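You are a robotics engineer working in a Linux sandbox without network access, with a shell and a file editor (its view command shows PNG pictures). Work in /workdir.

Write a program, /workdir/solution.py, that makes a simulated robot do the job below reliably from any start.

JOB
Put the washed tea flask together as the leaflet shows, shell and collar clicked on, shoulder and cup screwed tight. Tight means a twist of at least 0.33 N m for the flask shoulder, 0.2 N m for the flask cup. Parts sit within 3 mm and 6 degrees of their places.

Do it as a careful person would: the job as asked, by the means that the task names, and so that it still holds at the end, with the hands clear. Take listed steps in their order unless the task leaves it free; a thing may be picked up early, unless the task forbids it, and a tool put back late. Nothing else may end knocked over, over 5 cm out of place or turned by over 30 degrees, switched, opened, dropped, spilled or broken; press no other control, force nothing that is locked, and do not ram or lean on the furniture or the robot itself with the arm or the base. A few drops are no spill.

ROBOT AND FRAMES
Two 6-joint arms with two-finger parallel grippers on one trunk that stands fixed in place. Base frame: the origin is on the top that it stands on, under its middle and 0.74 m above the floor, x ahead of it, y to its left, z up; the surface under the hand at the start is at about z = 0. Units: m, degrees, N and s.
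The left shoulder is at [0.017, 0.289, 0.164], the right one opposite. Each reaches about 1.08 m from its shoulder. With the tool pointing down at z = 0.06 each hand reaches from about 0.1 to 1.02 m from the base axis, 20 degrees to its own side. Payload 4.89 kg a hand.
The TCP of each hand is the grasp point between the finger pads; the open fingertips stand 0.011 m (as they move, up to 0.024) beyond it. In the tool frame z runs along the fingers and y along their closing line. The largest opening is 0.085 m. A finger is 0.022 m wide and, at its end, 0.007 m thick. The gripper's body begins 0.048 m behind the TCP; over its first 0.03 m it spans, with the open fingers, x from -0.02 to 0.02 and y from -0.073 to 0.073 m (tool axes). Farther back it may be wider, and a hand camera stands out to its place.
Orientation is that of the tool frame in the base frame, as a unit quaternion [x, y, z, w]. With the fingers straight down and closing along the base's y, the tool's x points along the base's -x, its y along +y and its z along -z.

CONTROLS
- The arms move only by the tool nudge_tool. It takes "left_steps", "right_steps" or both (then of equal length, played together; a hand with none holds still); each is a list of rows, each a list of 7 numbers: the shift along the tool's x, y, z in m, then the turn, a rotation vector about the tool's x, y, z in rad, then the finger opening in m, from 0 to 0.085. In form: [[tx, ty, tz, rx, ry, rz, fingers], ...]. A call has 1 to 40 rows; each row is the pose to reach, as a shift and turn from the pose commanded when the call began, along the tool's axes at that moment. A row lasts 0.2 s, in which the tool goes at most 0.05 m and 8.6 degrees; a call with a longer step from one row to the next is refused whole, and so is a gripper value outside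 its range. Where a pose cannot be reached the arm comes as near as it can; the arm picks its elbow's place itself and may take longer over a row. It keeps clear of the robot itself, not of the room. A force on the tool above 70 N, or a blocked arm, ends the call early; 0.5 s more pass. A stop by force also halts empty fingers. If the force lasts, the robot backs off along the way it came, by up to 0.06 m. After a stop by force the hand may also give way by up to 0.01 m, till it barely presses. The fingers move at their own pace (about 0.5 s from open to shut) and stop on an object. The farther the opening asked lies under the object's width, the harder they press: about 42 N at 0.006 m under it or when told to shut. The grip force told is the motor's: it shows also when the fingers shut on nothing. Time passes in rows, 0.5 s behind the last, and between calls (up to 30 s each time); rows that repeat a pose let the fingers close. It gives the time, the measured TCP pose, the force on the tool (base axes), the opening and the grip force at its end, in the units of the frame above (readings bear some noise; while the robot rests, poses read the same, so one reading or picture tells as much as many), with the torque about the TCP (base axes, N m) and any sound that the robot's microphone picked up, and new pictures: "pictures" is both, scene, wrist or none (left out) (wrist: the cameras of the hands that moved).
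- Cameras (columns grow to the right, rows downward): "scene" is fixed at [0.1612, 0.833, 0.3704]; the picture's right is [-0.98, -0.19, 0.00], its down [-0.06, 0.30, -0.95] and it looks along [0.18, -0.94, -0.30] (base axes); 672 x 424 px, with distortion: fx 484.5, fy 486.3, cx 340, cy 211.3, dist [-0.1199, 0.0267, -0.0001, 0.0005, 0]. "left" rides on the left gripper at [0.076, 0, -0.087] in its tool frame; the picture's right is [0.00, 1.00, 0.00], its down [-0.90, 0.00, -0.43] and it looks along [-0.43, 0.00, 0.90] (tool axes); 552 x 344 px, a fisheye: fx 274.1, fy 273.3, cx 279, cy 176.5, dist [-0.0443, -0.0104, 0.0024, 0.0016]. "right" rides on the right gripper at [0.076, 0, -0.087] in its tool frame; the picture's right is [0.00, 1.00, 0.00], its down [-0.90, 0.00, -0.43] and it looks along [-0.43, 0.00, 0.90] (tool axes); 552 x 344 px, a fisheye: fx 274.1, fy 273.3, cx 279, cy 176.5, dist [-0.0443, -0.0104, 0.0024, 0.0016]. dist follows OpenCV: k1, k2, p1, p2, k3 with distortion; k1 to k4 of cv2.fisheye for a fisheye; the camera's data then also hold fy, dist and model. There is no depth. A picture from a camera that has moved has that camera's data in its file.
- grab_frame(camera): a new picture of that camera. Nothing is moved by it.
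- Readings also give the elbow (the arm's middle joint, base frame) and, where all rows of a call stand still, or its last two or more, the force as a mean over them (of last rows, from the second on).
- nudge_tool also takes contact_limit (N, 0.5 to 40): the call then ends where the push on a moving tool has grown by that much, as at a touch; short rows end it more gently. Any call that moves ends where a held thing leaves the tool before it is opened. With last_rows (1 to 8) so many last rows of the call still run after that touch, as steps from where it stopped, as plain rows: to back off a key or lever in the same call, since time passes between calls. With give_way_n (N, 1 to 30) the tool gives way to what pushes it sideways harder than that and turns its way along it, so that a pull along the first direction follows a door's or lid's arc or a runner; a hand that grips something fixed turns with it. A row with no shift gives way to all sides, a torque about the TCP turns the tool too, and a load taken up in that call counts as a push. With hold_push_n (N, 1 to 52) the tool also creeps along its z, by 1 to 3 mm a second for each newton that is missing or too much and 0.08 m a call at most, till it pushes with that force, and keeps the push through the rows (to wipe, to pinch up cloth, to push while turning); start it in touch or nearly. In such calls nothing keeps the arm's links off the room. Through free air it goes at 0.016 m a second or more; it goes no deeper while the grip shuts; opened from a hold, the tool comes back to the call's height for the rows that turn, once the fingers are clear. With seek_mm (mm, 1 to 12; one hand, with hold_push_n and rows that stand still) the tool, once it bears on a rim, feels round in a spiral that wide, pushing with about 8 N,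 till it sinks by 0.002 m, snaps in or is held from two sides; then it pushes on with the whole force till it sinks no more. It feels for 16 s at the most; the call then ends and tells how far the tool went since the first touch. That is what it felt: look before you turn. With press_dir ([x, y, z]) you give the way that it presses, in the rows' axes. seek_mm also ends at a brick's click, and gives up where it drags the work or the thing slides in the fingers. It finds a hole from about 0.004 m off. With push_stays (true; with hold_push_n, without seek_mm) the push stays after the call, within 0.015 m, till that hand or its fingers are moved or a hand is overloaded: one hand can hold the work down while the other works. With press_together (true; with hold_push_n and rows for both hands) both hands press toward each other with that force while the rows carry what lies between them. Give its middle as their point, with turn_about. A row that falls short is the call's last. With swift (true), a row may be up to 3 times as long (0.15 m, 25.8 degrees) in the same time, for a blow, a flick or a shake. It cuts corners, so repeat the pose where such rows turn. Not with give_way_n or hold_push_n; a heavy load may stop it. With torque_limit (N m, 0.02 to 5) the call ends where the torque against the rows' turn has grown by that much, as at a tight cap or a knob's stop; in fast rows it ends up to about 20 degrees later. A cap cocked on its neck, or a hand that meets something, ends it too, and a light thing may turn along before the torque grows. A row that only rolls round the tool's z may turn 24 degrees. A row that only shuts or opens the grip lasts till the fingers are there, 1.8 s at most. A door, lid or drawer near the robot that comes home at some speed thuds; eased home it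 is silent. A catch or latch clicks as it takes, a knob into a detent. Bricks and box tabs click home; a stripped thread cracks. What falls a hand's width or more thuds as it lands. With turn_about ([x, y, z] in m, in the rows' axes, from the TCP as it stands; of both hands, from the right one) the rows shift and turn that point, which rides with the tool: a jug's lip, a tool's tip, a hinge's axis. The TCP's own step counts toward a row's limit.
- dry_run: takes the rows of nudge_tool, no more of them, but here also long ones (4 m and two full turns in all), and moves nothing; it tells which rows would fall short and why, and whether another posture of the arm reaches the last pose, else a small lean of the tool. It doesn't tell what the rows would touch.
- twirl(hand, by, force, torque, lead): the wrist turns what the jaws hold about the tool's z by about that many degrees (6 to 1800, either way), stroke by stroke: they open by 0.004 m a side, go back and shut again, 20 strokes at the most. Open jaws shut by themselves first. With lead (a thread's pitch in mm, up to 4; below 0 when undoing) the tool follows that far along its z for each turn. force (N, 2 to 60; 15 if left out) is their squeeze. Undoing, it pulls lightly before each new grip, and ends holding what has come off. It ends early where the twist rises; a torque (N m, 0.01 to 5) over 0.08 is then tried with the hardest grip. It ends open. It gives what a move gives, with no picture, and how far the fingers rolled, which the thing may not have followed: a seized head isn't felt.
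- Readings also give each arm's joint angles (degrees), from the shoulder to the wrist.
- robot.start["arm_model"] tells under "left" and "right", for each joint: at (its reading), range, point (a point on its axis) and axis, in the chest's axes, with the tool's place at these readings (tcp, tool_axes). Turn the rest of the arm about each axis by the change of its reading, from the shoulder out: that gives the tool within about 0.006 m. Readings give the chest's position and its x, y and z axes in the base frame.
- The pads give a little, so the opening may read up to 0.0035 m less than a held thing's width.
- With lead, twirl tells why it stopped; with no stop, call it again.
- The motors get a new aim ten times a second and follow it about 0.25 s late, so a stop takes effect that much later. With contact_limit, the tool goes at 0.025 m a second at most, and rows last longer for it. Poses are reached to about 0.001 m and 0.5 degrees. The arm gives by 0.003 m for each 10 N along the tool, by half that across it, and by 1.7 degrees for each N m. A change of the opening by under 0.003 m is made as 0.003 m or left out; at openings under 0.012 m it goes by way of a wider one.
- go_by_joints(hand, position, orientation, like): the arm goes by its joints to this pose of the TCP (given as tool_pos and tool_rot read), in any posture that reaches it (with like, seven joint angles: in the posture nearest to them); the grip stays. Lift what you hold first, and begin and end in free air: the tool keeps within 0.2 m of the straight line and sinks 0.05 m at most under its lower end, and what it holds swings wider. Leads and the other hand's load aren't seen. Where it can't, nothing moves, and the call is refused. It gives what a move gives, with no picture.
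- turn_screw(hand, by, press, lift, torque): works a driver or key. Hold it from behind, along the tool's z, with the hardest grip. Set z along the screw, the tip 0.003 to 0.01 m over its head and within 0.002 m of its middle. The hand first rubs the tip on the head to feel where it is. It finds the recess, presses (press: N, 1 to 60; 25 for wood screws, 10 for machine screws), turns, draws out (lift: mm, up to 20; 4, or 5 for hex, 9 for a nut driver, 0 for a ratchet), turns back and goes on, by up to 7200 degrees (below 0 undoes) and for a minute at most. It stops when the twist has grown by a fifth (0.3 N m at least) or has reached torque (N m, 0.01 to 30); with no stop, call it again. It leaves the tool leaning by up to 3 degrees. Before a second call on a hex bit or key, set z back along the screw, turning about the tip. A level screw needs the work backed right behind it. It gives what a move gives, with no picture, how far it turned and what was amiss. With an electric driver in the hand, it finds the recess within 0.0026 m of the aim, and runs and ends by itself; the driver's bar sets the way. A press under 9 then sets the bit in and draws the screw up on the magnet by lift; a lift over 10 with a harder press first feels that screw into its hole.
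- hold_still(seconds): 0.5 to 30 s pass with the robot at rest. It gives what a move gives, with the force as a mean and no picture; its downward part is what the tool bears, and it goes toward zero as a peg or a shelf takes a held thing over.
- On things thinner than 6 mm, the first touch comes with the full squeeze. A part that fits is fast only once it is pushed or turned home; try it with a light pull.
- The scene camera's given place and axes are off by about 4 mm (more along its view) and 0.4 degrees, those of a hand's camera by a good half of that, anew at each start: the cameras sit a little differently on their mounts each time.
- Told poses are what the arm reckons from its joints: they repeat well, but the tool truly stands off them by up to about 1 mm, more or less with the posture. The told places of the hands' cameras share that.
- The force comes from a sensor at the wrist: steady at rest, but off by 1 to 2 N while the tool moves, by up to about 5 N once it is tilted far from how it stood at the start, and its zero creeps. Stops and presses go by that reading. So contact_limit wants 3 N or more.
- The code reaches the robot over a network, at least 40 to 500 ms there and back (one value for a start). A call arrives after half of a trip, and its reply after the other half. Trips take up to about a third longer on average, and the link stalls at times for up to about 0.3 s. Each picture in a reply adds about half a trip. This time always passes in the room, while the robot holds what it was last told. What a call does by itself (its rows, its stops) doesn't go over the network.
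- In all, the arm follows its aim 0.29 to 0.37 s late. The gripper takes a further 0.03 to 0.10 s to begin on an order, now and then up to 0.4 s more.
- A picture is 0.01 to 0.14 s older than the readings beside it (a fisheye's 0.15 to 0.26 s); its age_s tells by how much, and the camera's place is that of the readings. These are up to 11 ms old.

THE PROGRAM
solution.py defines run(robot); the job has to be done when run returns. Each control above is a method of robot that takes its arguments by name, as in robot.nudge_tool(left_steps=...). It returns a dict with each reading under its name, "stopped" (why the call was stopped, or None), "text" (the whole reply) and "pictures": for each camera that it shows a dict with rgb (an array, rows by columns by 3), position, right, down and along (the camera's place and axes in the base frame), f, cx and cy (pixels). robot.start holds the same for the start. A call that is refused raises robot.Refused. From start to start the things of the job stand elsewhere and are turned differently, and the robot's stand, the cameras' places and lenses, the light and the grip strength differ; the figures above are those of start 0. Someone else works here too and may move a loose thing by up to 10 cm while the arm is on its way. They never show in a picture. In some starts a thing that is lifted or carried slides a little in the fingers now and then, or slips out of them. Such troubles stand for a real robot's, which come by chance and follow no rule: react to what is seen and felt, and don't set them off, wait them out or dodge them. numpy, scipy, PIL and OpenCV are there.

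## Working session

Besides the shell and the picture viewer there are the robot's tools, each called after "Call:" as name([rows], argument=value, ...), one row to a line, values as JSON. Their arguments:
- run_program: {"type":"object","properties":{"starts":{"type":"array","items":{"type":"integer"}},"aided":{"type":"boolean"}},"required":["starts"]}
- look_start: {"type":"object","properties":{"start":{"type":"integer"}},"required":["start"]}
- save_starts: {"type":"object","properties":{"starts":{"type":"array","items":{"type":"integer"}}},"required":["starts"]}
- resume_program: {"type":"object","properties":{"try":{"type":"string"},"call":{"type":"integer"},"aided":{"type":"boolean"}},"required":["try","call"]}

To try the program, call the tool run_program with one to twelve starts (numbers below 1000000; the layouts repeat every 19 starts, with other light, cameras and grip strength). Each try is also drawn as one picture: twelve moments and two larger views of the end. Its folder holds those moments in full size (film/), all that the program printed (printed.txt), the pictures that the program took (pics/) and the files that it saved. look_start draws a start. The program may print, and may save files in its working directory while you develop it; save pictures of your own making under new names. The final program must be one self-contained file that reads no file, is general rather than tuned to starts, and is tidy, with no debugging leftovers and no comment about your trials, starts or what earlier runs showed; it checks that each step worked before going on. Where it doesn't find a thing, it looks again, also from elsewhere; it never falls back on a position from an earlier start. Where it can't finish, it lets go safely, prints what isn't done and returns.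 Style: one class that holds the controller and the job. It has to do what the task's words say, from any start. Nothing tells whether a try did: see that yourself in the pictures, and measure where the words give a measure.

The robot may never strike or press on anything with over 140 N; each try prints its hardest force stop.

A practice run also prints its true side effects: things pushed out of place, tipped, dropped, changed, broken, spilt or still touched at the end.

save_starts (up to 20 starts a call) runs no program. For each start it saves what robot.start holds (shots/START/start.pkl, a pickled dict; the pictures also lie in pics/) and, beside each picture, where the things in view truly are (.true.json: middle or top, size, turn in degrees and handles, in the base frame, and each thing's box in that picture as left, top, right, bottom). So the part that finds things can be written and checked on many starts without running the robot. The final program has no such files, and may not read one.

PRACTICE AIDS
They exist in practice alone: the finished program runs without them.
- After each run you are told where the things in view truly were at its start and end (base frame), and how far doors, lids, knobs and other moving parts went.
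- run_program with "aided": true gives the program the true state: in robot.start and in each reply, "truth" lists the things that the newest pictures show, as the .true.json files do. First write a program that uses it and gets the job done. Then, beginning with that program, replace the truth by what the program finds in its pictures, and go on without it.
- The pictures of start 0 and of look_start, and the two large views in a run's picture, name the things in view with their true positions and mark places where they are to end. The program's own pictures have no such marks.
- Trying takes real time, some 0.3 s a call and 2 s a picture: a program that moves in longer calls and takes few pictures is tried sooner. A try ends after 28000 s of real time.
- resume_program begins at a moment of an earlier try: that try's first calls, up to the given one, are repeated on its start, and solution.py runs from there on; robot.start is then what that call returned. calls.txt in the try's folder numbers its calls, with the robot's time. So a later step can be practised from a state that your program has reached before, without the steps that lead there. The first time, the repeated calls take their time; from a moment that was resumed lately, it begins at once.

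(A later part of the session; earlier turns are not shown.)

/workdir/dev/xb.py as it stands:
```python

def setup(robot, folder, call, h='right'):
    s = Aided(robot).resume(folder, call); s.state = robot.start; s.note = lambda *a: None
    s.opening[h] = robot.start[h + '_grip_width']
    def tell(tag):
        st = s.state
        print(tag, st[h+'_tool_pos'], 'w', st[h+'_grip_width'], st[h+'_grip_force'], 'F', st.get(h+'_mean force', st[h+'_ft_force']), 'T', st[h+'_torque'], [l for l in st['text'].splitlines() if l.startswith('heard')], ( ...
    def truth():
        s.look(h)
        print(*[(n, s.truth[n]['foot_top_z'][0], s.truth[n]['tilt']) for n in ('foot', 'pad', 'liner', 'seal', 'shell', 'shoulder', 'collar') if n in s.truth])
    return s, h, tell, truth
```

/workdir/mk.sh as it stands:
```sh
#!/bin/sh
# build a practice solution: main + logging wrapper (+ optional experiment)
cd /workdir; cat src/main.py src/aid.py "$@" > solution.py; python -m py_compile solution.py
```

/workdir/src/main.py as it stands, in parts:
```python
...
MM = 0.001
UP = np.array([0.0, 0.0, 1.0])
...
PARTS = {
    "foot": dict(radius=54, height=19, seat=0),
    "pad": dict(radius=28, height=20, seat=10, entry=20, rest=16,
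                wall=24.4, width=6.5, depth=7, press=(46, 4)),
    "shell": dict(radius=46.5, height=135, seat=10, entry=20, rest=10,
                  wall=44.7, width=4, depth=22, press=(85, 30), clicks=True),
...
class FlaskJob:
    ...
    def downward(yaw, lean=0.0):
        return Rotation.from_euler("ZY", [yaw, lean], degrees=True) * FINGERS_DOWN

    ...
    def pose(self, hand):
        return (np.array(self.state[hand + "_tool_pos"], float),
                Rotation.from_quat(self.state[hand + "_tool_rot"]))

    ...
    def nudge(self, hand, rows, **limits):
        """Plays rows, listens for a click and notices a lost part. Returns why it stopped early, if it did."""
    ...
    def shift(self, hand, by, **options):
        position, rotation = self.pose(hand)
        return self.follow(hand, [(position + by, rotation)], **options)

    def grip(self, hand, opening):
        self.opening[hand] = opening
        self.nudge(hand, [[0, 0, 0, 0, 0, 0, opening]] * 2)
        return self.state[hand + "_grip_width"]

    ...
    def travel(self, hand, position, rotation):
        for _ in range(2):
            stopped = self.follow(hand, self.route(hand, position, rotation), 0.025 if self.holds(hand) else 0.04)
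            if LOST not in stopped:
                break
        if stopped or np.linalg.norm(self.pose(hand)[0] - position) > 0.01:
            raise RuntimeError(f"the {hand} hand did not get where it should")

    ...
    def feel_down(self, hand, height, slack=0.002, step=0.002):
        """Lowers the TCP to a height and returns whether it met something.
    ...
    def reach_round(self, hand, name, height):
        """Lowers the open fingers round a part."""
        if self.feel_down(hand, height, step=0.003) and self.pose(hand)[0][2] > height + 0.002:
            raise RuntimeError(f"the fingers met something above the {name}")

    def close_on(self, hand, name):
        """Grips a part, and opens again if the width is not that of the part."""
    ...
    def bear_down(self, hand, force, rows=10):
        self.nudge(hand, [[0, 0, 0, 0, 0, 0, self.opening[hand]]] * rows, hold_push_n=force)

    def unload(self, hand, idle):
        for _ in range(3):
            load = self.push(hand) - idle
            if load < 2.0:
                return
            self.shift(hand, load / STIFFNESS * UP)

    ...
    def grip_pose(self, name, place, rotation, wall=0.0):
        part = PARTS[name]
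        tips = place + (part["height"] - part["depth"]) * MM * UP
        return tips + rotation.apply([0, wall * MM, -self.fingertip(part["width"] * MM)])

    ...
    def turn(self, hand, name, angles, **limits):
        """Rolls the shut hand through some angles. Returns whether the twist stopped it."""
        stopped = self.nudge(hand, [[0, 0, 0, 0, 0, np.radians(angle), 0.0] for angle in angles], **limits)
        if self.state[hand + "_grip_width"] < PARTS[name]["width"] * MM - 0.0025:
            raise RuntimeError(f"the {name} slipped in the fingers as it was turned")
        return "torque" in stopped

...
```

Call:
resume_program(try="046_start134", call=414, aided=true)

```text
start 134: the program ran to its end; ended at 731 s after 18 calls; force stops 0; side effects: teaflask liner is still touched; teaflask shoulder is still touched; teaflask collar is still touched; picture: runs/057_start134/film.png
truly, at the start (base frame, m): flask foot middle [0.288, -0.08, 0.01], turned 175.0 degrees; liner pad middle [0.25, 0.067, 0.014], turned -88.0 degrees; flask liner middle [0.365, 0.051, 0.097], turned 125.0 degrees; neck seal middle [0.418, 0.287, 0.01], turned 88.0 degrees; tea strainer middle [0.311, 0.169, 0.035], turned 60.0 degrees; flask cork middle [0.311, 0.23, 0.02], turned 79.0 degrees; flask shell middle [0.398, -0.286, 0.072], turned -33.0 degrees; flask shoulder middle [0.236, -0.264, 0.039], turned -87.0 degrees; pouring collar middle [0.227, -0.38, 0.012], turned -87.0 degrees; flask cup middle [0.334, -0.434, 0.039], turned -67.0 degrees; tea flask leaflet middle [0.63, -0.151, 0.133], turned -90.0 degrees; grey draining tray middle [0.337, 0.17, 0.007], turned -88.0 degrees; grey draining tray middle [0.325, -0.345, 0.006], turned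 -87.0 degrees
truly, at the end (base frame, m): flask foot middle [0.291, -0.083, 0.009], turned 169.0 degrees; flask liner middle [0.291, -0.082, 0.111], turned 126.0 degrees; tea strainer middle [0.311, 0.169, 0.035], turned 60.0 degrees; flask cork middle [0.311, 0.23, 0.02], turned 79.0 degrees; flask shell middle [0.27, -0.08, 0.078], turned 173.0 degrees; flask shoulder middle [0.291, -0.083, 0.17], turned -80.0 degrees; pouring collar middle [0.291, -0.084, 0.202], turned -103.0 degrees; flask cup middle [0.334, -0.434, 0.039], turned -67.0 degrees; grey draining tray middle [0.337, 0.17, 0.007], turned -88.0 degrees; grey draining tray middle [0.325, -0.345, 0.006], turned -87.0 degrees; tea flask leaflet middle [0.63, -0.151, 0.133], turned -90.0 degrees; purple towel middle [0.295, 0.588, 0.015], its own corners [[0.346, 0.549, 0.001], [0.318, 0.641, 0.001], [0.214, 0.679, 0.002], [0.256, 0.432, 0.012]], 44% lying open
start [0.2895, -0.0811, 0.2317] w 0.0467 0.2 F [0.5, -0.7, 1.6] T [0.08, 0.07, 0.0] [] stopped in row 10 (right hand)
touch [0.2893, -0.0815, 0.2324] w 0.0409 0.5 F [1.0, -1.0, 1.3] T [0.11, 0.14, 0.01] [] stopped in row 5 (right hand):
6 [0.2894, -0.0815, 0.2322] w 0.0409 0.5 F [0.32, -0.95, 4.28] T [0.06, 0.07, -0.01] [] 
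9 [0.2895, -0.0814, 0.2321] w 0.0409 0.4 F [-0.39, -1.48, 8.29] T [0.04, 0.09, 0.0] [] 
11 [0.2896, -0.0814, 0.232] w 0.0409 0.8 F [-0.76, -1.81, 10.22] T [0.05, 0.14, 0.0] [] 
13 [0.2897, -0.0813, 0.2319] w 0.0409 1.8 F [-1.12, -1.97, 12.59] T [-0.01, 0.14, 0.0] [] 
15 [0.2897, -0.0812, 0.2274] w 0.0405 0.1 F [-0.19, -0.14, 10.33] T [0.03, 0.04, 0.02] [] 
17 [0.2901, -0.0802, 0.2246] w 0.042 7.8 F [0.23, 2.84, 13.74] T [-0.33, 0.09, -0.01] [] 
19 [0.2905, -0.0797, 0.2242] w 0.0424 8.9 F [-0.52, 3.3, 18.01] T [-0.29, 0.15, -0.02] [] 
21 [0.2905, -0.0799, 0.2241] w 0.0428 9.5 F [-0.16, 3.8, 19.85] T [-0.24, 0.09, -0.02] [] 
24 [0.2907, -0.0796, 0.2239] w 0.0428 12.4 F [-0.5, 4.0, 23.26] T [-0.32, 0.07, -0.01] [] 
27 [0.2905, -0.0794, 0.2237] w 0.0428 12.3 F [-0.45, 3.68, 25.81] T [-0.3, 0.11, 0.0] [] 
30 [0.2906, -0.0796, 0.2232] w 0.0435 14.7 F [-0.98, 2.5, 29.48] T [-0.45, 0.09, 0.02] [] 
35 [0.2907, -0.0801, 0.2227] w 0.0445 18.0 F [-1.15, 1.57, 33.97] T [-0.49, 0.1, 0.02] [] 
40 [0.2909, -0.0805, 0.2218] w 0.0452 22.1 F [-2.21, 0.51, 38.81] T [-0.54, 0.18, 0.02] [] 
('foot', 0.0, 0) ('pad', 0.01, 0) ('liner', 0.019, 0) ('seal', 0.177, 0) ('shell', 0.01, 0) ('shoulder', 0.135, 0) ('collar', 0.193, 3)
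```

```bash
cd /workdir; grep -h "shoulder ran.*True\|shoulder ran.*torque" runs/04[69]*/log.txt | cut -c1-70; cat > dev/x8.py <<'EOF'

def run(robot):
    s, h, tell, truth = setup(robot, '046_start134', 417)
    tell('start')
    s.shift(h, 0.006 * UP); s.grip(h, 0.060)
    s.feel_down(h, 0.19, 0.05); tell('touch')
    s.bear_down(h, 30, 10); tell(30)
    p, r = s.pose(h)
    for i in range(5):
        d = r.inv().apply([0.0003, 0.0006, 0])
        s.nudge(h, [[*d, 0, 0, 0, 0.06]] * 4, hold_push_n=30); tell('side')
    truth()
    s.bear_down(h, 50, 10); tell(50)
    truth()
EOF
./mk.sh dev/xb.py dev/x8.py
```

```text
[695.8] shoulder ran: twist -0.18 yaw 24.3 z 202.7 True
[586.4] shoulder ran: twist -0.25 yaw 23.3 z 202.3 True
[575.1] shoulder ran: twist -0.20 yaw 10.2 z 202.6 True
[573.5] shoulder ran: twist -0.20 yaw 26.7 z 202.3 True
[675.1] shoulder ran: twist -0.21 yaw 26.9 z 202.5 True
[607.0] shoulder ran: twist -0.17 yaw 25.8 z 202.1 True
[560.2] shoulder ran: twist -0.19 yaw 24.9 z 203.0 True
[724.0] shoulder ran: twist -0.08 yaw 24.3 z 202.7 True
[558.5] shoulder ran: twist -0.22 yaw 25.8 z 202.5 True
[557.3] shoulder ran: twist -0.21 yaw 24.1 z 202.9 True
[640.8] shoulder ran: twist -0.16 yaw 5.5 z 201.6 True
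[618.5] shoulder ran: twist -0.17 yaw 23.9 z 202.8 True
[552.8] shoulder ran: twist -0.20 yaw 25.2 z 202.4 True
[595.0] shoulder ran: twist -0.16 yaw 27.4 z 203.3 True
[544.5] shoulder ran: twist -0.20 yaw 23.4 z 202.0 True
[618.0] shoulder ran: twist -0.19 yaw 28.0 z 202.0 True
[703.1] shoulder ran: twist -0.18 yaw 26.4 z 203.4 True
[655.5] shoulder ran: twist -0.20 yaw 24.9 z 202.5 True
[550.0] shoulder ran: twist -0.18 yaw 5.9 z 202.9 True
[655.9] shoulder ran: twist -0.20 yaw 0.9 z 202.5 True
[723.6] shoulder ran: twist -0.15 yaw 23.7 z 202.4 True
[553.9] shoulder ran: twist -0.10 yaw 26.0 z 203.3 True
```

Call:
resume_program(try="046_start134", call=414, aided=true)

```text
start 134: the program ran to its end; ended at 727 s after 14 calls; force stops 0; side effects: teaflask shoulder is still touched; picture: runs/058_start134/film.png
truly, at the start (base frame, m): flask foot middle [0.288, -0.08, 0.01], turned 175.0 degrees; liner pad middle [0.25, 0.067, 0.014], turned -88.0 degrees; flask liner middle [0.365, 0.051, 0.097], turned 125.0 degrees; neck seal middle [0.418, 0.287, 0.01], turned 88.0 degrees; tea strainer middle [0.311, 0.169, 0.035], turned 60.0 degrees; flask cork middle [0.311, 0.23, 0.02], turned 79.0 degrees; flask shell middle [0.398, -0.286, 0.072], turned -33.0 degrees; flask shoulder middle [0.236, -0.264, 0.039], turned -87.0 degrees; pouring collar middle [0.227, -0.38, 0.012], turned -87.0 degrees; flask cup middle [0.334, -0.434, 0.039], turned -67.0 degrees; tea flask leaflet middle [0.63, -0.151, 0.133], turned -90.0 degrees; grey draining tray middle [0.337, 0.17, 0.007], turned -88.0 degrees; grey draining tray middle [0.325, -0.345, 0.006], turned -87.0 degrees
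truly, at the end (base frame, m): flask foot middle [0.292, -0.079, 0.009], turned 170.0 degrees; flask liner middle [0.292, -0.079, 0.111], turned 127.0 degrees; tea strainer middle [0.311, 0.169, 0.035], turned 60.0 degrees; flask cork middle [0.311, 0.23, 0.02], turned 79.0 degrees; flask shell middle [0.271, -0.077, 0.078], turned 174.0 degrees; flask shoulder middle [0.292, -0.079, 0.17], turned -79.0 degrees; pouring collar middle [0.292, -0.079, 0.202], turned -102.0 degrees; flask cup middle [0.334, -0.434, 0.039], turned -67.0 degrees; grey draining tray middle [0.337, 0.17, 0.007], turned -88.0 degrees; grey draining tray middle [0.325, -0.345, 0.006], turned -87.0 degrees; tea flask leaflet middle [0.63, -0.151, 0.133], turned -90.0 degrees; purple towel middle [0.295, 0.588, 0.015], its own corners [[0.346, 0.549, 0.001], [0.318, 0.641, 0.001], [0.214, 0.679, 0.002], [0.256, 0.432, 0.012]], 44% lying open
start [0.2895, -0.0811, 0.2317] w 0.0467 0.2 F [0.5, -0.7, 1.6] T [0.08, 0.07, 0.0] [] stopped in row 10 (right hand)
touch [0.2891, -0.0817, 0.1959] w 0.0608 0.7 F [0.9, -1.0, 1.2] T [0.12, 0.13, 0.0] [] stopped in row 24 (right hand)
30 [0.2899, -0.0815, 0.195] w 0.0619 11.0 F [-4.06, -3.07, 25.86] T [-0.06, 0.23, -0.01] [] 
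side [0.2899, -0.0808, 0.1951] w 0.0619 10.5 F [-5.34, -3.63, 29.77] T [-0.18, 0.23, -0.01] [] 
side [0.2902, -0.0805, 0.195] w 0.0619 11.8 F [-5.47, -3.86, 30.35] T [-0.24, 0.2, 0.0] [] 
side [0.2903, -0.0802, 0.1949] w 0.0619 11.4 F [-4.99, -4.4, 30.48] T [-0.32, 0.2, -0.03] [] 
side [0.2903, -0.0798, 0.1949] w 0.0619 11.6 F [-4.65, -5.2, 29.58] T [-0.3, 0.2, -0.02] [] 
side [0.291, -0.0793, 0.195] w 0.0623 12.4 F [-4.87, -6.37, 29.53] T [-0.35, 0.08, 0.0] [] 
('foot', 0.0, 0) ('pad', 0.01, 0) ('liner', 0.019, 0) ('seal', 0.177, 0) ('shell', 0.01, 0) ('shoulder', 0.135, 0) ('collar', 0.194, 0)
50 [0.2913, -0.0785, 0.1945] w 0.0633 22.0 F [-5.69, -6.44, 47.56] T [-0.57, 0.25, -0.01] [] 
('foot', 0.0, 0) ('pad', 0.01, 0) ('liner', 0.019, 0) ('seal', 0.177, 0) ('shell', 0.01, 0) ('shoulder', 0.135, 0) ('collar', 0.194, 0)
```

```bash
cd /workdir; tail -3 runs/052_start134/calls.txt; cat > dev/x8.py <<'EOF'

def run(robot):
    s, h, tell, truth = setup(robot, '046_start134', 417)
    rot = s.pose(h)[1]
    def pull(n, by=0.002):
        pos = s.grip_pose('collar', s.places['foot'] + 0.193 * UP, rot)
        s.grip(h, 0.07); s.travel(h, pos + 0.02 * UP, rot); s.reach_round(h, 'collar', pos[2]); tell('open')
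        s.grip(h, 0.0); tell('shut')
        for i in range(n):
            s.shift(h, by * UP); tell('up'); truth()
    pull(2)
    s.bear_down(h, 30, 12); tell(30); truth()
    s.unload(h, 0); s.grip(h, 0.07); truth()
    pull(3)
EOF
./mk.sh dev/xb.py dev/x8.py
```

```text
442 736.4 s nudge_tool
443 737.5 s hold_still
444 737.6 s grab_frame
```

Call:
resume_program(try="046_start134", call=417, aided=true)

```text
start 134: the program ran to its end; ended at 746 s after 30 calls; force stops 0; side effects: teaflask collar is still touched; picture: runs/059_start134/film.png
truly, at the start (base frame, m): flask foot middle [0.288, -0.08, 0.01], turned 175.0 degrees; liner pad middle [0.25, 0.067, 0.014], turned -88.0 degrees; flask liner middle [0.365, 0.051, 0.097], turned 125.0 degrees; neck seal middle [0.418, 0.287, 0.01], turned 88.0 degrees; tea strainer middle [0.311, 0.169, 0.035], turned 60.0 degrees; flask cork middle [0.311, 0.23, 0.02], turned 79.0 degrees; flask shell middle [0.398, -0.286, 0.072], turned -33.0 degrees; flask shoulder middle [0.236, -0.264, 0.039], turned -87.0 degrees; pouring collar middle [0.227, -0.38, 0.012], turned -87.0 degrees; flask cup middle [0.334, -0.434, 0.039], turned -67.0 degrees; tea flask leaflet middle [0.63, -0.151, 0.133], turned -90.0 degrees; grey draining tray middle [0.337, 0.17, 0.007], turned -88.0 degrees; grey draining tray middle [0.325, -0.345, 0.006], turned -87.0 degrees
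truly, at the end (base frame, m): flask foot middle [0.29, -0.081, 0.01], turned 170.0 degrees; flask liner middle [0.29, -0.08, 0.112], turned 126.0 degrees; tea strainer middle [0.311, 0.169, 0.035], turned 60.0 degrees; flask cork middle [0.311, 0.23, 0.02], turned 79.0 degrees; flask shell middle [0.269, -0.078, 0.082], turned 173.0 degrees; flask shoulder middle [0.29, -0.081, 0.174], turned -79.0 degrees; pouring collar middle [0.29, -0.081, 0.206], turned -105.0 degrees; flask cup middle [0.334, -0.434, 0.039], turned -67.0 degrees; grey draining tray middle [0.337, 0.17, 0.007], turned -88.0 degrees; grey draining tray middle [0.325, -0.345, 0.006], turned -87.0 degrees; tea flask leaflet middle [0.63, -0.151, 0.133], turned -90.0 degrees; purple towel middle [0.295, 0.588, 0.015], its own corners [[0.346, 0.549, 0.001], [0.318, 0.641, 0.001], [0.214, 0.679, 0.002], [0.256, 0.432, 0.012]], 44% lying open
open [0.2893, -0.0814, 0.2218] w 0.0709 0.0 F [0.4, -0.9, 0.4] T [0.12, 0.05, 0.02] [] 
shut [0.2892, -0.0814, 0.2221] w 0.0511 39.7 F [0.03, -1.14, 2.17] T [0.07, 0.08, 0.0] [] 
up [0.2893, -0.0815, 0.2227] w 0.0511 39.5 F [0.7, -0.5, -1.6] T [0.08, 0.08, 0.01] [] 
('foot', 0.0, 0) ('pad', 0.01, 0) ('liner', 0.019, 0) ('seal', 0.177, 0) ('shell', 0.011, 0) ('shoulder', 0.136, 0) ('collar', 0.195, 0)
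up [0.2893, -0.0813, 0.2252] w 0.0511 39.4 F [0.0, -0.5, -1.9] T [0.08, -0.02, -0.01] [] 
('foot', 0.0, 0) ('pad', 0.01, 0) ('liner', 0.019, 0) ('seal', 0.177, 0) ('shell', 0.013, 0) ('shoulder', 0.138, 0) ('collar', 0.196, 0)
30 [0.2903, -0.0806, 0.215] w 0.0503 37.5 F [-1.52, -2.34, 21.64] T [0.07, 0.12, 0.09] [] 
('foot', 0.0, 0) ('pad', 0.01, 0) ('liner', 0.019, 0) ('seal', 0.177, 0) ('shell', 0.01, 0) ('shoulder', 0.135, 0) ('collar', 0.193, 0)
('foot', 0.0, 0) ('pad', 0.01, 0) ('liner', 0.019, 0) ('seal', 0.177, 0) ('shell', 0.01, 0) ('shoulder', 0.135, 0) ('collar', 0.193, 0)
open [0.2893, -0.0816, 0.2223] w 0.0699 0.0 F [0.7, -0.8, 0.0] T [0.11, 0.09, 0.0] [] 
shut [0.2894, -0.0813, 0.2228] w 0.0503 39.3 F [0.63, -0.22, 0.18] T [0.09, 0.08, 0.02] [] 
up [0.2895, -0.0816, 0.2242] w 0.0503 39.7 F [0.8, 0.0, -1.9] T [0.06, 0.08, 0.01] [] 
('foot', 0.0, 0) ('pad', 0.01, 0) ('liner', 0.019, 0) ('seal', 0.177, 0) ('shell', 0.011, 0) ('shoulder', 0.136, 0) ('collar', 0.195, 0)
up [0.2891, -0.0813, 0.2255] w 0.0503 39.8 F [0.7, -1.2, -2.1] T [0.19, 0.07, -0.01] [] 
('foot', 0.0, 0) ('pad', 0.01, 0) ('liner', 0.019, 0) ('seal', 0.177, 0) ('shell', 0.013, 0) ('shoulder', 0.138, 0) ('collar', 0.196, 0)
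up [0.2892, -0.0813, 0.2274] w 0.0503 39.3 F [0.6, -0.7, -2.4] T [0.12, 0.05, -0.02] [] 
('foot', 0.0, 0) ('pad', 0.01, 0) ('liner', 0.019, 0) ('seal', 0.177, 0) ('shell', 0.015, 0) ('shoulder', 0.14, 0) ('collar', 0.198, 0)
```

```bash
cd /workdir; cat > dev/x8.py <<'EOF'

def run(robot):
    s, h, tell, truth = setup(robot, '046_start134', 417)
    rot = s.pose(h)[1]
    def pull(n, by=0.002):
        pos = s.grip_pose('collar', s.places['foot'] + 0.193 * UP, rot)
        s.grip(h, 0.07); s.travel(h, pos + 0.02 * UP, rot); s.reach_round(h, 'collar', pos[2]); tell('open')
        s.grip(h, 0.0); tell('shut')
        for i in range(n):
            s.shift(h, by * UP); tell('up'); truth()
    truth()
    s.grip(h, 0.06)
    s.feel_down(h, 0.19, 0.05); tell('touch'); truth()
    s.bear_down(h, 30, 10); tell(30); truth()
    s.bear_down(h, 50, 10); tell(50); truth()
    s.unload(h, 0); s.shift(h, 0.01 * UP); truth()
    pull(3)
EOF
./mk.sh dev/xb.py dev/x8.py
```

```text
(no output)
```

Call:
resume_program(try="052_start134", call=444, aided=true)

```text
start 134: the program ran to its end; ended at 772 s after 29 calls; force stops 0; side effects: teaflask collar is still touched; picture: runs/060_start134/film.png
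truly, at the start (base frame, m): flask foot middle [0.288, -0.08, 0.01], turned 175.0 degrees; liner pad middle [0.25, 0.067, 0.014], turned -88.0 degrees; flask liner middle [0.365, 0.051, 0.097], turned 125.0 degrees; neck seal middle [0.418, 0.287, 0.01], turned 88.0 degrees; tea strainer middle [0.311, 0.169, 0.035], turned 60.0 degrees; flask cork middle [0.311, 0.23, 0.02], turned 79.0 degrees; flask shell middle [0.398, -0.286, 0.072], turned -33.0 degrees; flask shoulder middle [0.236, -0.264, 0.039], turned -87.0 degrees; pouring collar middle [0.227, -0.38, 0.012], turned -87.0 degrees; flask cup middle [0.334, -0.434, 0.039], turned -67.0 degrees; tea flask leaflet middle [0.63, -0.151, 0.133], turned -90.0 degrees; grey draining tray middle [0.337, 0.17, 0.007], turned -88.0 degrees; grey draining tray middle [0.325, -0.345, 0.006], turned -87.0 degrees
truly, at the end (base frame, m): flask foot middle [0.291, -0.08, 0.01], turned 170.0 degrees; flask liner middle [0.291, -0.08, 0.112], turned 127.0 degrees; tea strainer middle [0.311, 0.169, 0.035], turned 60.0 degrees; flask cork middle [0.311, 0.23, 0.02], turned 79.0 degrees; flask shell middle [0.27, -0.078, 0.082], turned 173.0 degrees; flask shoulder middle [0.291, -0.081, 0.174], turned -80.0 degrees; pouring collar middle [0.291, -0.081, 0.206], turned -103.0 degrees; flask cup middle [0.334, -0.434, 0.039], turned -67.0 degrees; grey draining tray middle [0.337, 0.17, 0.007], turned -88.0 degrees; grey draining tray middle [0.325, -0.345, 0.006], turned -87.0 degrees; tea flask leaflet middle [0.63, -0.151, 0.133], turned -90.0 degrees; purple towel middle [0.295, 0.588, 0.015], its own corners [[0.346, 0.549, 0.001], [0.318, 0.641, 0.001], [0.214, 0.679, 0.002], [0.256, 0.432, 0.012]], 44% lying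 open
('foot', 0.0, 0) ('pad', 0.01, 0) ('liner', 0.019, 0) ('seal', 0.177, 0) ('shell', 0.011, 0) ('shoulder', 0.136, 0) ('collar', 0.195, 0)
touch [0.2897, -0.0811, 0.1969] w 0.0608 0.8 F [0.9, -0.7, 0.7] T [0.09, 0.15, 0.0] [] stopped in row 16 (right hand)
('foot', 0.0, 0) ('pad', 0.01, 0) ('liner', 0.019, 0) ('seal', 0.177, 0) ('shell', 0.011, 0) ('shoulder', 0.136, 0) ('collar', 0.195, 0)
30 [0.29, -0.0807, 0.1948] w 0.0619 11.3 F [-3.79, -2.31, 25.15] T [-0.1, 0.21, 0.0] [] 
('foot', 0.0, 0) ('pad', 0.01, 0) ('liner', 0.019, 0) ('seal', 0.177, 0) ('shell', 0.01, 0) ('shoulder', 0.135, 0) ('collar', 0.193, 0)
50 [0.2906, -0.0802, 0.1942] w 0.0633 20.7 F [-5.68, -4.29, 47.48] T [-0.36, 0.22, 0.0] [] 
('foot', 0.0, 0) ('pad', 0.01, 0) ('liner', 0.019, 0) ('seal', 0.177, 0) ('shell', 0.01, 0) ('shoulder', 0.135, 0) ('collar', 0.193, 0)
('foot', 0.0, 0) ('pad', 0.01, 0) ('liner', 0.019, 0) ('seal', 0.177, 0) ('shell', 0.01, 0) ('shoulder', 0.135, 0) ('collar', 0.193, 0)
open [0.2897, -0.0814, 0.2222] w 0.0699 0.1 F [0.2, -0.5, 0.1] T [0.08, 0.02, 0.0] [] 
shut [0.2896, -0.0811, 0.2226] w 0.0511 39.6 F [0.08, -0.27, 1.54] T [0.07, 0.07, 0.0] [] 
up [0.2897, -0.0812, 0.2227] w 0.0511 39.7 F [0.2, -0.5, -2.4] T [0.09, 0.04, 0.0] [] 
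('foot', 0.0, 0) ('pad', 0.01, 0) ('liner', 0.019, 0) ('seal', 0.177, 0) ('shell', 0.01, 0) ('shoulder', 0.135, 0) ('collar', 0.194, 0)
up [0.2894, -0.0814, 0.2252] w 0.0507 39.9 F [0.4, -0.4, -2.2] T [0.08, 0.03, -0.01] [] 
('foot', 0.0, 0) ('pad', 0.01, 0) ('liner', 0.019, 0) ('seal', 0.177, 0) ('shell', 0.013, 0) ('shoulder', 0.138, 0) ('collar', 0.196, 0)
up [0.2896, -0.0812, 0.227] w 0.0507 39.6 F [0.4, -0.4, -2.0] T [0.07, 0.05, 0.0] [] 
('foot', 0.0, 0) ('pad', 0.01, 0) ('liner', 0.019, 0) ('seal', 0.177, 0) ('shell', 0.014, 0) ('shoulder', 0.14, 0) ('collar', 0.198, 0)
```

```bash
cd /workdir; cat > dev/x8.py <<'EOF'

def run(robot):
    s, h, tell, truth = setup(robot, '046_start134', 417)
    s.opening[h] = 0.046
    tell('start')
    for f in (18, 24, 30):
        s.bear_down(h, f, 10); tell(f)
    truth()
EOF
./mk.sh dev/xb.py dev/x8.py
```

```text
(no output)
```

Call:
resume_program(try="046_start134", call=414, aided=true)

```text
start 134: the program ran to its end; ended at 713 s after 5 calls; force stops 0; side effects: teaflask collar is still touched; picture: runs/061_start134/film.png
truly, at the start (base frame, m): flask foot middle [0.288, -0.08, 0.01], turned 175.0 degrees; liner pad middle [0.25, 0.067, 0.014], turned -88.0 degrees; flask liner middle [0.365, 0.051, 0.097], turned 125.0 degrees; neck seal middle [0.418, 0.287, 0.01], turned 88.0 degrees; tea strainer middle [0.311, 0.169, 0.035], turned 60.0 degrees; flask cork middle [0.311, 0.23, 0.02], turned 79.0 degrees; flask shell middle [0.398, -0.286, 0.072], turned -33.0 degrees; flask shoulder middle [0.236, -0.264, 0.039], turned -87.0 degrees; pouring collar middle [0.227, -0.38, 0.012], turned -87.0 degrees; flask cup middle [0.334, -0.434, 0.039], turned -67.0 degrees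; tea flask leaflet middle [0.63, -0.151, 0.133], turned -90.0 degrees; grey draining tray middle [0.337, 0.17, 0.007], turned -88.0 degrees; grey draining tray middle [0.325, -0.345, 0.006], turned -87.0 degrees
truly, at the end (base frame, m): flask foot middle [0.29, -0.081, 0.009], turned 170.0 degrees; flask liner middle [0.29, -0.08, 0.111], turned 127.0 degrees; tea strainer middle [0.311, 0.169, 0.035], turned 60.0 degrees; flask cork middle [0.311, 0.23, 0.02], turned 79.0 degrees; flask shell middle [0.269, -0.078, 0.078], turned 174.0 degrees; flask shoulder middle [0.29, -0.081, 0.17], turned -79.0 degrees; pouring collar middle [0.29, -0.081, 0.201], turned -102.0 degrees; flask cup middle [0.334, -0.434, 0.039], turned -67.0 degrees; grey draining tray middle [0.337, 0.17, 0.007], turned -88.0 degrees; grey draining tray middle [0.325, -0.345, 0.006], turned -87.0 degrees; tea flask leaflet middle [0.63, -0.151, 0.133], turned -90.0 degrees; purple towel middle [0.295, 0.588, 0.015], its own corners [[0.346, 0.549, 0.001], [0.318, 0.641, 0.001], [0.214, 0.679, 0.002], [0.256, 0.432, 0.012]], 44% lying open
start [0.2895, -0.0811, 0.2317] w 0.0467 0.2 F [0.5, -0.7, 1.6] T [0.08, 0.07, 0.0] [] stopped in row 10 (right hand)
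18 [0.2898, -0.0813, 0.2298] w 0.0471 4.0 F [-1.47, -1.57, 15.32] T [-0.05, 0.13, 0.01] ['heard: snap'] 
24 [0.2899, -0.0811, 0.2296] w 0.0477 6.6 F [-1.67, -2.08, 23.27] T [-0.14, 0.14, 0.01] [] 
30 [0.2902, -0.0816, 0.2295] w 0.0477 8.3 F [-2.1, -2.32, 29.65] T [-0.03, 0.17, 0.0] [] 
('foot', 0.0, 0) ('pad', 0.01, 0) ('liner', 0.019, 0) ('seal', 0.177, 0) ('shell', 0.01, 0) ('shoulder', 0.135, 0) ('collar', 0.193, 0)
```

```bash
cd /workdir; cat > dev/x8.py <<'EOF'

def run(robot):
    s, h, tell, truth = setup(robot, '046_start134', 417)
    s.opening[h] = 0.046
    for f in (11, 14, 17, 20):
        s.bear_down(h, f, 12); tell(f)
    truth()
EOF
./mk.sh dev/xb.py dev/x8.py
```

```text
(no output)
```

Call:
resume_program(try="046_start134", call=414, aided=true)

```text
start 134: the program ran to its end; ended at 717 s after 6 calls; force stops 0; side effects: teaflask collar is still touched; picture: runs/062_start134/film.png
truly, at the start (base frame, m): flask foot middle [0.288, -0.08, 0.01], turned 175.0 degrees; liner pad middle [0.25, 0.067, 0.014], turned -88.0 degrees; flask liner middle [0.365, 0.051, 0.097], turned 125.0 degrees; neck seal middle [0.418, 0.287, 0.01], turned 88.0 degrees; tea strainer middle [0.311, 0.169, 0.035], turned 60.0 degrees; flask cork middle [0.311, 0.23, 0.02], turned 79.0 degrees; flask shell middle [0.398, -0.286, 0.072], turned -33.0 degrees; flask shoulder middle [0.236, -0.264, 0.039], turned -87.0 degrees; pouring collar middle [0.227, -0.38, 0.012], turned -87.0 degrees; flask cup middle [0.334, -0.434, 0.039], turned -67.0 degrees; tea flask leaflet middle [0.63, -0.151, 0.133], turned -90.0 degrees; grey draining tray middle [0.337, 0.17, 0.007], turned -88.0 degrees; grey draining tray middle [0.325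, -0.345, 0.006], turned -87.0 degrees
truly, at the end (base frame, m): flask foot middle [0.29, -0.081, 0.009], turned 170.0 degrees; flask liner middle [0.29, -0.08, 0.111], turned 127.0 degrees; tea strainer middle [0.311, 0.169, 0.035], turned 60.0 degrees; flask cork middle [0.311, 0.23, 0.02], turned 79.0 degrees; flask shell middle [0.269, -0.078, 0.078], turned 174.0 degrees; flask shoulder middle [0.29, -0.081, 0.17], turned -79.0 degrees; pouring collar middle [0.29, -0.08, 0.202], turned -101.0 degrees; flask cup middle [0.334, -0.434, 0.039], turned -67.0 degrees; grey draining tray middle [0.337, 0.17, 0.007], turned -88.0 degrees; grey draining tray middle [0.325, -0.345, 0.006], turned -87.0 degrees; tea flask leaflet middle [0.63, -0.151, 0.133], turned -90.0 degrees; purple towel middle [0.295, 0.588, 0.015], its own corners [[0.346, 0.549, 0.001], [0.318, 0.641, 0.001], [0.214, 0.679, 0.002], [0.256, 0.432, 0.012]], 44% lying open
11 [0.2899, -0.0812, 0.2317] w 0.0445 4.5 F [-0.86, -1.78, 10.19] T [-0.04, 0.15, 0.01] [] 
14 [0.2899, -0.0811, 0.2316] w 0.0445 4.4 F [-0.73, -1.83, 13.78] T [0.0, 0.09, -0.01] [] 
17 [0.2897, -0.0811, 0.2316] w 0.0445 4.9 F [-0.84, -1.76, 16.45] T [0.0, 0.09, -0.01] [] 
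20 [0.29, -0.0811, 0.2312] w 0.0445 4.2 F [-1.35, -2.21, 19.64] T [0.01, 0.14, -0.01] [] 
('foot', 0.0, 0) ('pad', 0.01, 0) ('liner', 0.019, 0) ('seal', 0.177, 0) ('shell', 0.01, 0) ('shoulder', 0.135, 0) ('collar', 0.194, 0)
```

```bash
cd /workdir; cat > dev/x8.py <<'EOF'

def run(robot):
    s, h, tell, truth = setup(robot, '046_start134', 417)
    s.opening[h] = 0.046
    for f in range(14):
        s.nudge(h, [[0, 0, z, 0, 0, 0, 0.046] for z in (0.0004, 0.0008, 0.0008, 0.0008)]); tell(f)
    truth()
EOF
./mk.sh dev/xb.py dev/x8.py
```

```text
(no output)
```

Call:
resume_program(try="046_start134", call=414, aided=true)

```text
start 134: the program ran to its end; ended at 727 s after 16 calls; force stops 0; side effects: teaflask collar is still touched; picture: runs/063_start134/film.png
truly, at the start (base frame, m): flask foot middle [0.288, -0.08, 0.01], turned 175.0 degrees; liner pad middle [0.25, 0.067, 0.014], turned -88.0 degrees; flask liner middle [0.365, 0.051, 0.097], turned 125.0 degrees; neck seal middle [0.418, 0.287, 0.01], turned 88.0 degrees; tea strainer middle [0.311, 0.169, 0.035], turned 60.0 degrees; flask cork middle [0.311, 0.23, 0.02], turned 79.0 degrees; flask shell middle [0.398, -0.286, 0.072], turned -33.0 degrees; flask shoulder middle [0.236, -0.264, 0.039], turned -87.0 degrees; pouring collar middle [0.227, -0.38, 0.012], turned -87.0 degrees; flask cup middle [0.334, -0.434, 0.039], turned -67.0 degrees; tea flask leaflet middle [0.63, -0.151, 0.133], turned -90.0 degrees; grey draining tray middle [0.337, 0.17, 0.007], turned -88.0 degrees; grey draining tray middle [0.325, -0.345, 0.006], turned -87.0 degrees
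truly, at the end (base frame, m): flask foot middle [0.29, -0.081, 0.009], turned 170.0 degrees; flask liner middle [0.29, -0.08, 0.111], turned 127.0 degrees; tea strainer middle [0.311, 0.169, 0.035], turned 60.0 degrees; flask cork middle [0.311, 0.23, 0.02], turned 79.0 degrees; flask shell middle [0.269, -0.079, 0.078], turned 174.0 degrees; flask shoulder middle [0.29, -0.081, 0.17], turned -79.0 degrees; pouring collar middle [0.29, -0.081, 0.201], turned -102.0 degrees; flask cup middle [0.334, -0.434, 0.039], turned -67.0 degrees; grey draining tray middle [0.337, 0.17, 0.007], turned -88.0 degrees; grey draining tray middle [0.325, -0.345, 0.006], turned -87.0 degrees; tea flask leaflet middle [0.63, -0.151, 0.133], turned -90.0 degrees; purple towel middle [0.295, 0.588, 0.015], its own corners [[0.346, 0.549, 0.001], [0.318, 0.641, 0.001], [0.214, 0.679, 0.002], [0.256, 0.432, 0.012]], 44% lying open
0 [0.2895, -0.0811, 0.2317] w 0.0467 0.6 F [0.24, -0.76, 2.77] T [0.07, 0.06, 0.01] [] 
1 [0.2895, -0.081, 0.2315] w 0.0467 1.2 F [-0.1, -0.87, 5.13] T [0.06, 0.08, 0.0] [] 
2 [0.2895, -0.081, 0.2315] w 0.0467 0.8 F [-0.07, -0.92, 5.31] T [0.03, 0.05, 0.0] [] 
3 [0.2896, -0.081, 0.2314] w 0.0467 1.3 F [-0.5, -1.34, 7.73] T [-0.02, 0.07, 0.0] [] 
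4 [0.2897, -0.081, 0.2312] w 0.0471 1.7 F [-0.93, -1.75, 10.28] T [-0.02, 0.09, 0.0] [] 
5 [0.2897, -0.081, 0.2312] w 0.0471 1.8 F [-0.84, -1.66, 10.35] T [0.02, 0.06, 0.01] [] 
6 [0.2899, -0.0809, 0.2313] w 0.046 2.7 F [-1.44, -1.46, 13.35] T [0.1, 0.13, -0.01] [] 
7 [0.2899, -0.0814, 0.2312] w 0.0464 3.7 F [-0.95, -1.07, 15.01] T [0.11, 0.12, -0.01] [] 
8 [0.2896, -0.0806, 0.2308] w 0.0464 3.7 F [-0.07, -1.78, 17.07] T [0.11, 0.11, 0.01] [] 
9 [0.2898, -0.0809, 0.2306] w 0.0467 4.5 F [-0.87, -1.18, 19.28] T [0.11, 0.2, -0.01] [] 
10 [0.2898, -0.0809, 0.2306] w 0.0467 4.6 F [-0.84, -1.2, 19.6] T [0.13, 0.14, 0.0] [] 
11 [0.2898, -0.081, 0.2298] w 0.0467 5.1 F [-1.43, -1.8, 20.27] T [0.0, 0.16, -0.01] ['heard: snap'] 
12 [0.2899, -0.0813, 0.2297] w 0.0467 5.9 F [-2.23, -1.39, 22.44] T [0.04, 0.17, 0.0] [] 
13 [0.29, -0.0813, 0.2297] w 0.0467 5.6 F [-1.95, -1.44, 22.46] T [0.05, 0.15, 0.0] [] 
('foot', 0.0, 0) ('pad', 0.01, 0) ('liner', 0.019, 0) ('seal', 0.177, 0) ('shell', 0.01, 0) ('shoulder', 0.135, 0) ('collar', 0.193, 0)
```

```bash
cd /workdir; cat > dev/x8.py <<'EOF'

def run(robot):
    s, h, tell, truth = setup(robot, '046_start134', 417)
    rot = s.pose(h)[1]
    def yaws():
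        print([(n, s.truth[n]['yaw']) for n in ('foot', 'shell', 'shoulder')])
    name = 'shoulder'; part = PARTS[name]
    heading = s.heading(h, s.places['foot'])
    start = s.downward(heading - 90)
    position = s.grip_pose(name, s.places['foot'] + part['seat'] * MM * UP, start)
    s.grip(h, 0.068); s.travel(h, position + 0.04 * UP, start); s.reach_round(h, name, position[2]); truth(); yaws()
    s.close_on(h, name); s.bear_down(h, 30, 8); tell('down')
    s.turn(h, name, np.linspace(0, -20, 8)[1:], hold_push_n=30); tell('loosen'); truth(); yaws()
    s.turn(h, name, np.linspace(0, -160, 30)[1:], hold_push_n=8); tell('loosen'); truth(); yaws()
    for f in range(8):
        s.nudge(h, [[0, 0, z, 0, 0, 0, 0.0] for z in (0.001, 0.002, 0.002, 0.002)]); tell(f)
        if s.clicked and 'snap' in s.state['text']: break
    truth()
    s.unload(h, 0); s.shift(h, 0.005 * UP); tell('up'); truth()
EOF
./mk.sh dev/xb.py dev/x8.py
```

```text
(no output)
```

Call:
resume_program(try="046_start134", call=417, aided=true)

```text
start 134: the program ran to its end; ended at 753 s after 27 calls; force stops 0; side effects: teaflask shoulder is still touched; picture: runs/064_start134/film.png
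truly, at the start (base frame, m): flask foot middle [0.288, -0.08, 0.01], turned 175.0 degrees; liner pad middle [0.25, 0.067, 0.014], turned -88.0 degrees; flask liner middle [0.365, 0.051, 0.097], turned 125.0 degrees; neck seal middle [0.418, 0.287, 0.01], turned 88.0 degrees; tea strainer middle [0.311, 0.169, 0.035], turned 60.0 degrees; flask cork middle [0.311, 0.23, 0.02], turned 79.0 degrees; flask shell middle [0.398, -0.286, 0.072], turned -33.0 degrees; flask shoulder middle [0.236, -0.264, 0.039], turned -87.0 degrees; pouring collar middle [0.227, -0.38, 0.012], turned -87.0 degrees; flask cup middle [0.334, -0.434, 0.039], turned -67.0 degrees; tea flask leaflet middle [0.63, -0.151, 0.133], turned -90.0 degrees; grey draining tray middle [0.337, 0.17, 0.007], turned -88.0 degrees; grey draining tray middle [0.325, -0.345, 0.006], turned -87.0 degrees
truly, at the end (base frame, m): flask foot middle [0.291, -0.08, 0.01], turned 170.0 degrees; flask liner middle [0.29, -0.079, 0.112], turned 127.0 degrees; tea strainer middle [0.311, 0.169, 0.035], turned 60.0 degrees; flask cork middle [0.311, 0.23, 0.02], turned 79.0 degrees; flask shell middle [0.269, -0.079, 0.083], turned 176.0 degrees; flask shoulder middle [0.29, -0.08, 0.177], turned 97.0 degrees; pouring collar middle [0.289, -0.08, 0.209], turned 74.0 degrees; flask cup middle [0.334, -0.434, 0.039], turned -67.0 degrees; grey draining tray middle [0.337, 0.17, 0.007], turned -88.0 degrees; grey draining tray middle [0.325, -0.345, 0.006], turned -87.0 degrees; tea flask leaflet middle [0.63, -0.151, 0.133], turned -90.0 degrees; purple towel middle [0.295, 0.588, 0.015], its own corners [[0.346, 0.549, 0.001], [0.318, 0.641, 0.001], [0.214, 0.679, 0.002], [0.256, 0.432, 0.012]], 44% lying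 open
('foot', 0.0, 0) ('pad', 0.01, 0) ('liner', 0.019, 0) ('seal', 0.177, 0) ('shell', 0.01, 0) ('shoulder', 0.135, 0) ('collar', 0.193, 0)
[('foot', 170.0), ('shell', 174.0), ('shoulder', -79.0)]
down [0.2897, -0.0812, 0.1998] w 0.054 40.1 F [-3.45, -4.12, 23.51] T [0.0, 0.19, 0.09] [] 
loosen [0.2896, -0.081, 0.1975] w 0.0536 38.6 F [-2.1, -1.6, 28.5] T [-0.09, 0.36, -0.21] [] 
('foot', 0.0, 0) ('pad', 0.01, 0) ('liner', 0.019, 0) ('seal', 0.177, 0) ('shell', 0.01, 0) ('shoulder', 0.135, 0) ('collar', 0.193, 0)
[('foot', 170.0), ('shell', 174.0), ('shoulder', -63.0)]
loosen [0.2898, -0.081, 0.1994] w 0.0536 38.9 F [1.1, 1.1, 7.4] T [0.03, 0.12, -0.1] [] 
('foot', 0.0, 0) ('pad', 0.01, 0) ('liner', 0.019, 0) ('seal', 0.177, 0) ('shell', 0.01, 0) ('shoulder', 0.137, 0) ('collar', 0.195, 0)
[('foot', 170.0), ('shell', 176.0), ('shoulder', 97.0)]
0 [0.29, -0.0807, 0.1993] w 0.0536 38.9 F [-0.62, -1.78, 12.55] T [-0.02, 0.24, -0.03] [] 
1 [0.29, -0.0808, 0.1993] w 0.0536 38.9 F [-0.62, -0.57, 17.45] T [0.0, 0.25, -0.02] [] 
2 [0.2901, -0.0807, 0.1993] w 0.0536 38.5 F [-1.36, -1.03, 22.49] T [-0.08, 0.31, -0.02] [] 
3 [0.2902, -0.0807, 0.1992] w 0.0536 38.5 F [-2.22, -1.77, 27.57] T [-0.1, 0.36, -0.02] [] 
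4 [0.2903, -0.0807, 0.1992] w 0.0536 38.7 F [-2.83, -2.59, 32.6] T [-0.12, 0.39, -0.02] [] 
5 [0.2904, -0.0805, 0.1992] w 0.0536 38.9 F [-3.41, -3.53, 37.64] T [-0.13, 0.46, -0.02] [] 
6 [0.2904, -0.0803, 0.1991] w 0.0536 39.1 F [-2.15, -4.86, 42.43] T [-0.16, 0.51, -0.01] [] 
7 [0.2906, -0.0801, 0.1989] w 0.0536 39.2 F [-2.55, -5.68, 47.46] T [-0.2, 0.47, -0.02] [] 
('foot', 0.0, 0) ('pad', 0.01, 0) ('liner', 0.019, 0) ('seal', 0.177, 0) ('shell', 0.01, 0) ('shoulder', 0.137, 0) ('collar', 0.195, 0)
up [0.2895, -0.0811, 0.2048] w 0.0536 38.3 F [1.0, -0.5, -1.2] T [0.18, -0.07, 0.01] [] 
('foot', 0.0, 0) ('pad', 0.01, 0) ('liner', 0.019, 0) ('seal', 0.177, 0) ('shell', 0.015, 0) ('shoulder', 0.142, 0) ('collar', 0.201, 0)
```

```bash
cd /workdir; grep "heard" runs/046_start134/log.txt | cut -c1-120; tail -1 runs/063_start134/calls.txt; cat > dev/x8.py <<'EOF'

def run(robot):
    s, h, tell, truth = setup(robot, '046_start134', 417)
    rot = s.pose(h)[1]
    s.opening[h] = 0.046; s.unload(h, 0); s.shift(h, 0.01 * UP)
    pos = s.grip_pose('collar', s.places['foot'] + 0.193 * UP, rot)
    s.grip(h, 0.07); s.travel(h, pos + 0.02 * UP, rot); s.reach_round(h, 'collar', pos[2])
    s.grip(h, 0.0); tell('shut')
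    for i in range(2):
        s.shift(h, 0.004 * UP); tell('up'); truth()
EOF
./mk.sh dev/xb.py dev/x8.py
```

```text
[251.9]    right ['heard: snap'] None at [0.2886, -0.0809, 0.1548] w 0.0857 gf 0.7
[707.0]    right ['heard: snap, pop'] None at [0.2897, -0.0813, 0.229] w 0.0471 gf 7.9
430 726.9 s grab_frame
```

Call:
resume_program(try="063_start134", call=430, aided=true)

```text
start 134: the program ran to its end; ended at 742 s after 12 calls; force stops 0; side effects: teaflask collar is still touched; picture: runs/065_start134/film.png
truly, at the start (base frame, m): flask foot middle [0.288, -0.08, 0.01], turned 175.0 degrees; liner pad middle [0.25, 0.067, 0.014], turned -88.0 degrees; flask liner middle [0.365, 0.051, 0.097], turned 125.0 degrees; neck seal middle [0.418, 0.287, 0.01], turned 88.0 degrees; tea strainer middle [0.311, 0.169, 0.035], turned 60.0 degrees; flask cork middle [0.311, 0.23, 0.02], turned 79.0 degrees; flask shell middle [0.398, -0.286, 0.072], turned -33.0 degrees; flask shoulder middle [0.236, -0.264, 0.039], turned -87.0 degrees; pouring collar middle [0.227, -0.38, 0.012], turned -87.0 degrees; flask cup middle [0.334, -0.434, 0.039], turned -67.0 degrees; tea flask leaflet middle [0.63, -0.151, 0.133], turned -90.0 degrees; grey draining tray middle [0.337, 0.17, 0.007], turned -88.0 degrees; grey draining tray middle [0.325, -0.345, 0.006], turned -87.0 degrees
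truly, at the end (base frame, m): flask foot middle [0.29, -0.081, 0.018], turned 170.0 degrees; flask liner middle [0.29, -0.08, 0.12], turned 126.0 degrees; tea strainer middle [0.311, 0.169, 0.035], turned 60.0 degrees; flask cork middle [0.311, 0.23, 0.02], turned 79.0 degrees; flask shell middle [0.269, -0.079, 0.086], turned 174.0 degrees; flask shoulder middle [0.29, -0.081, 0.178], turned -79.0 degrees; pouring collar middle [0.29, -0.081, 0.21], turned -102.0 degrees; flask cup middle [0.334, -0.434, 0.039], turned -67.0 degrees; grey draining tray middle [0.337, 0.17, 0.007], turned -88.0 degrees; grey draining tray middle [0.325, -0.345, 0.006], turned -87.0 degrees; tea flask leaflet middle [0.63, -0.151, 0.133], turned -90.0 degrees; purple towel middle [0.295, 0.588, 0.015], its own corners [[0.346, 0.549, 0.001], [0.318, 0.641, 0.001], [0.214, 0.679, 0.002], [0.256, 0.432, 0.012]], 44% lying open
shut [0.2895, -0.0815, 0.2224] w 0.0511 39.7 F [0.47, -0.61, 0.33] T [0.15, 0.08, 0.02] [] 
up [0.2894, -0.0813, 0.2248] w 0.0511 39.4 F [0.5, -0.6, -5.9] T [0.08, 0.05, -0.01] [] 
('foot', 0.002, 0) ('pad', 0.01, 0) ('liner', 0.021, 0) ('seal', 0.177, 0) ('shell', 0.012, 0) ('shoulder', 0.138, 0) ('collar', 0.196, 0)
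up [0.2892, -0.0813, 0.2302] w 0.0511 39.4 F [0.6, -0.7, -6.1] T [0.1, 0.08, -0.01] [] 
('foot', 0.008, 0) ('pad', 0.01, 0) ('liner', 0.027, 0) ('seal', 0.177, 0) ('shell', 0.018, 0) ('shoulder', 0.143, 0) ('collar', 0.202, 0)
```

```bash
cd /workdir; cat > dev/x8.py <<'EOF'

def run(robot):
    s, h, tell, truth = setup(robot, '046_start134', 417)
    name = 'shoulder'; part = PARTS[name]
    start = s.downward(s.heading(h, s.places['foot']))
    position = s.grip_pose(name, s.places['foot'] + part['seat'] * MM * UP, start)
    s.grip(h, 0.068); s.travel(h, position + 0.04 * UP, start); s.reach_round(h, name, position[2])
    s.close_on(h, name)
    s.shift(h, 0.03 * UP, step=0.003); tell('up'); truth()
    s.feel_down(h, position[2] - 0.003, 0.006); tell('touch'); truth()
    for f in range(9):
        s.nudge(h, [[0, 0, z, 0, 0, 0, 0.0] for z in (0.001, 0.002, 0.002, 0.002)]); tell(f)
        if 'snap' in s.state['text']: break
    truth()
    s.unload(h, 0); s.shift(h, 0.005 * UP); tell('up'); truth()
EOF
./mk.sh dev/xb.py dev/x8.py
```

```text
(no output)
```

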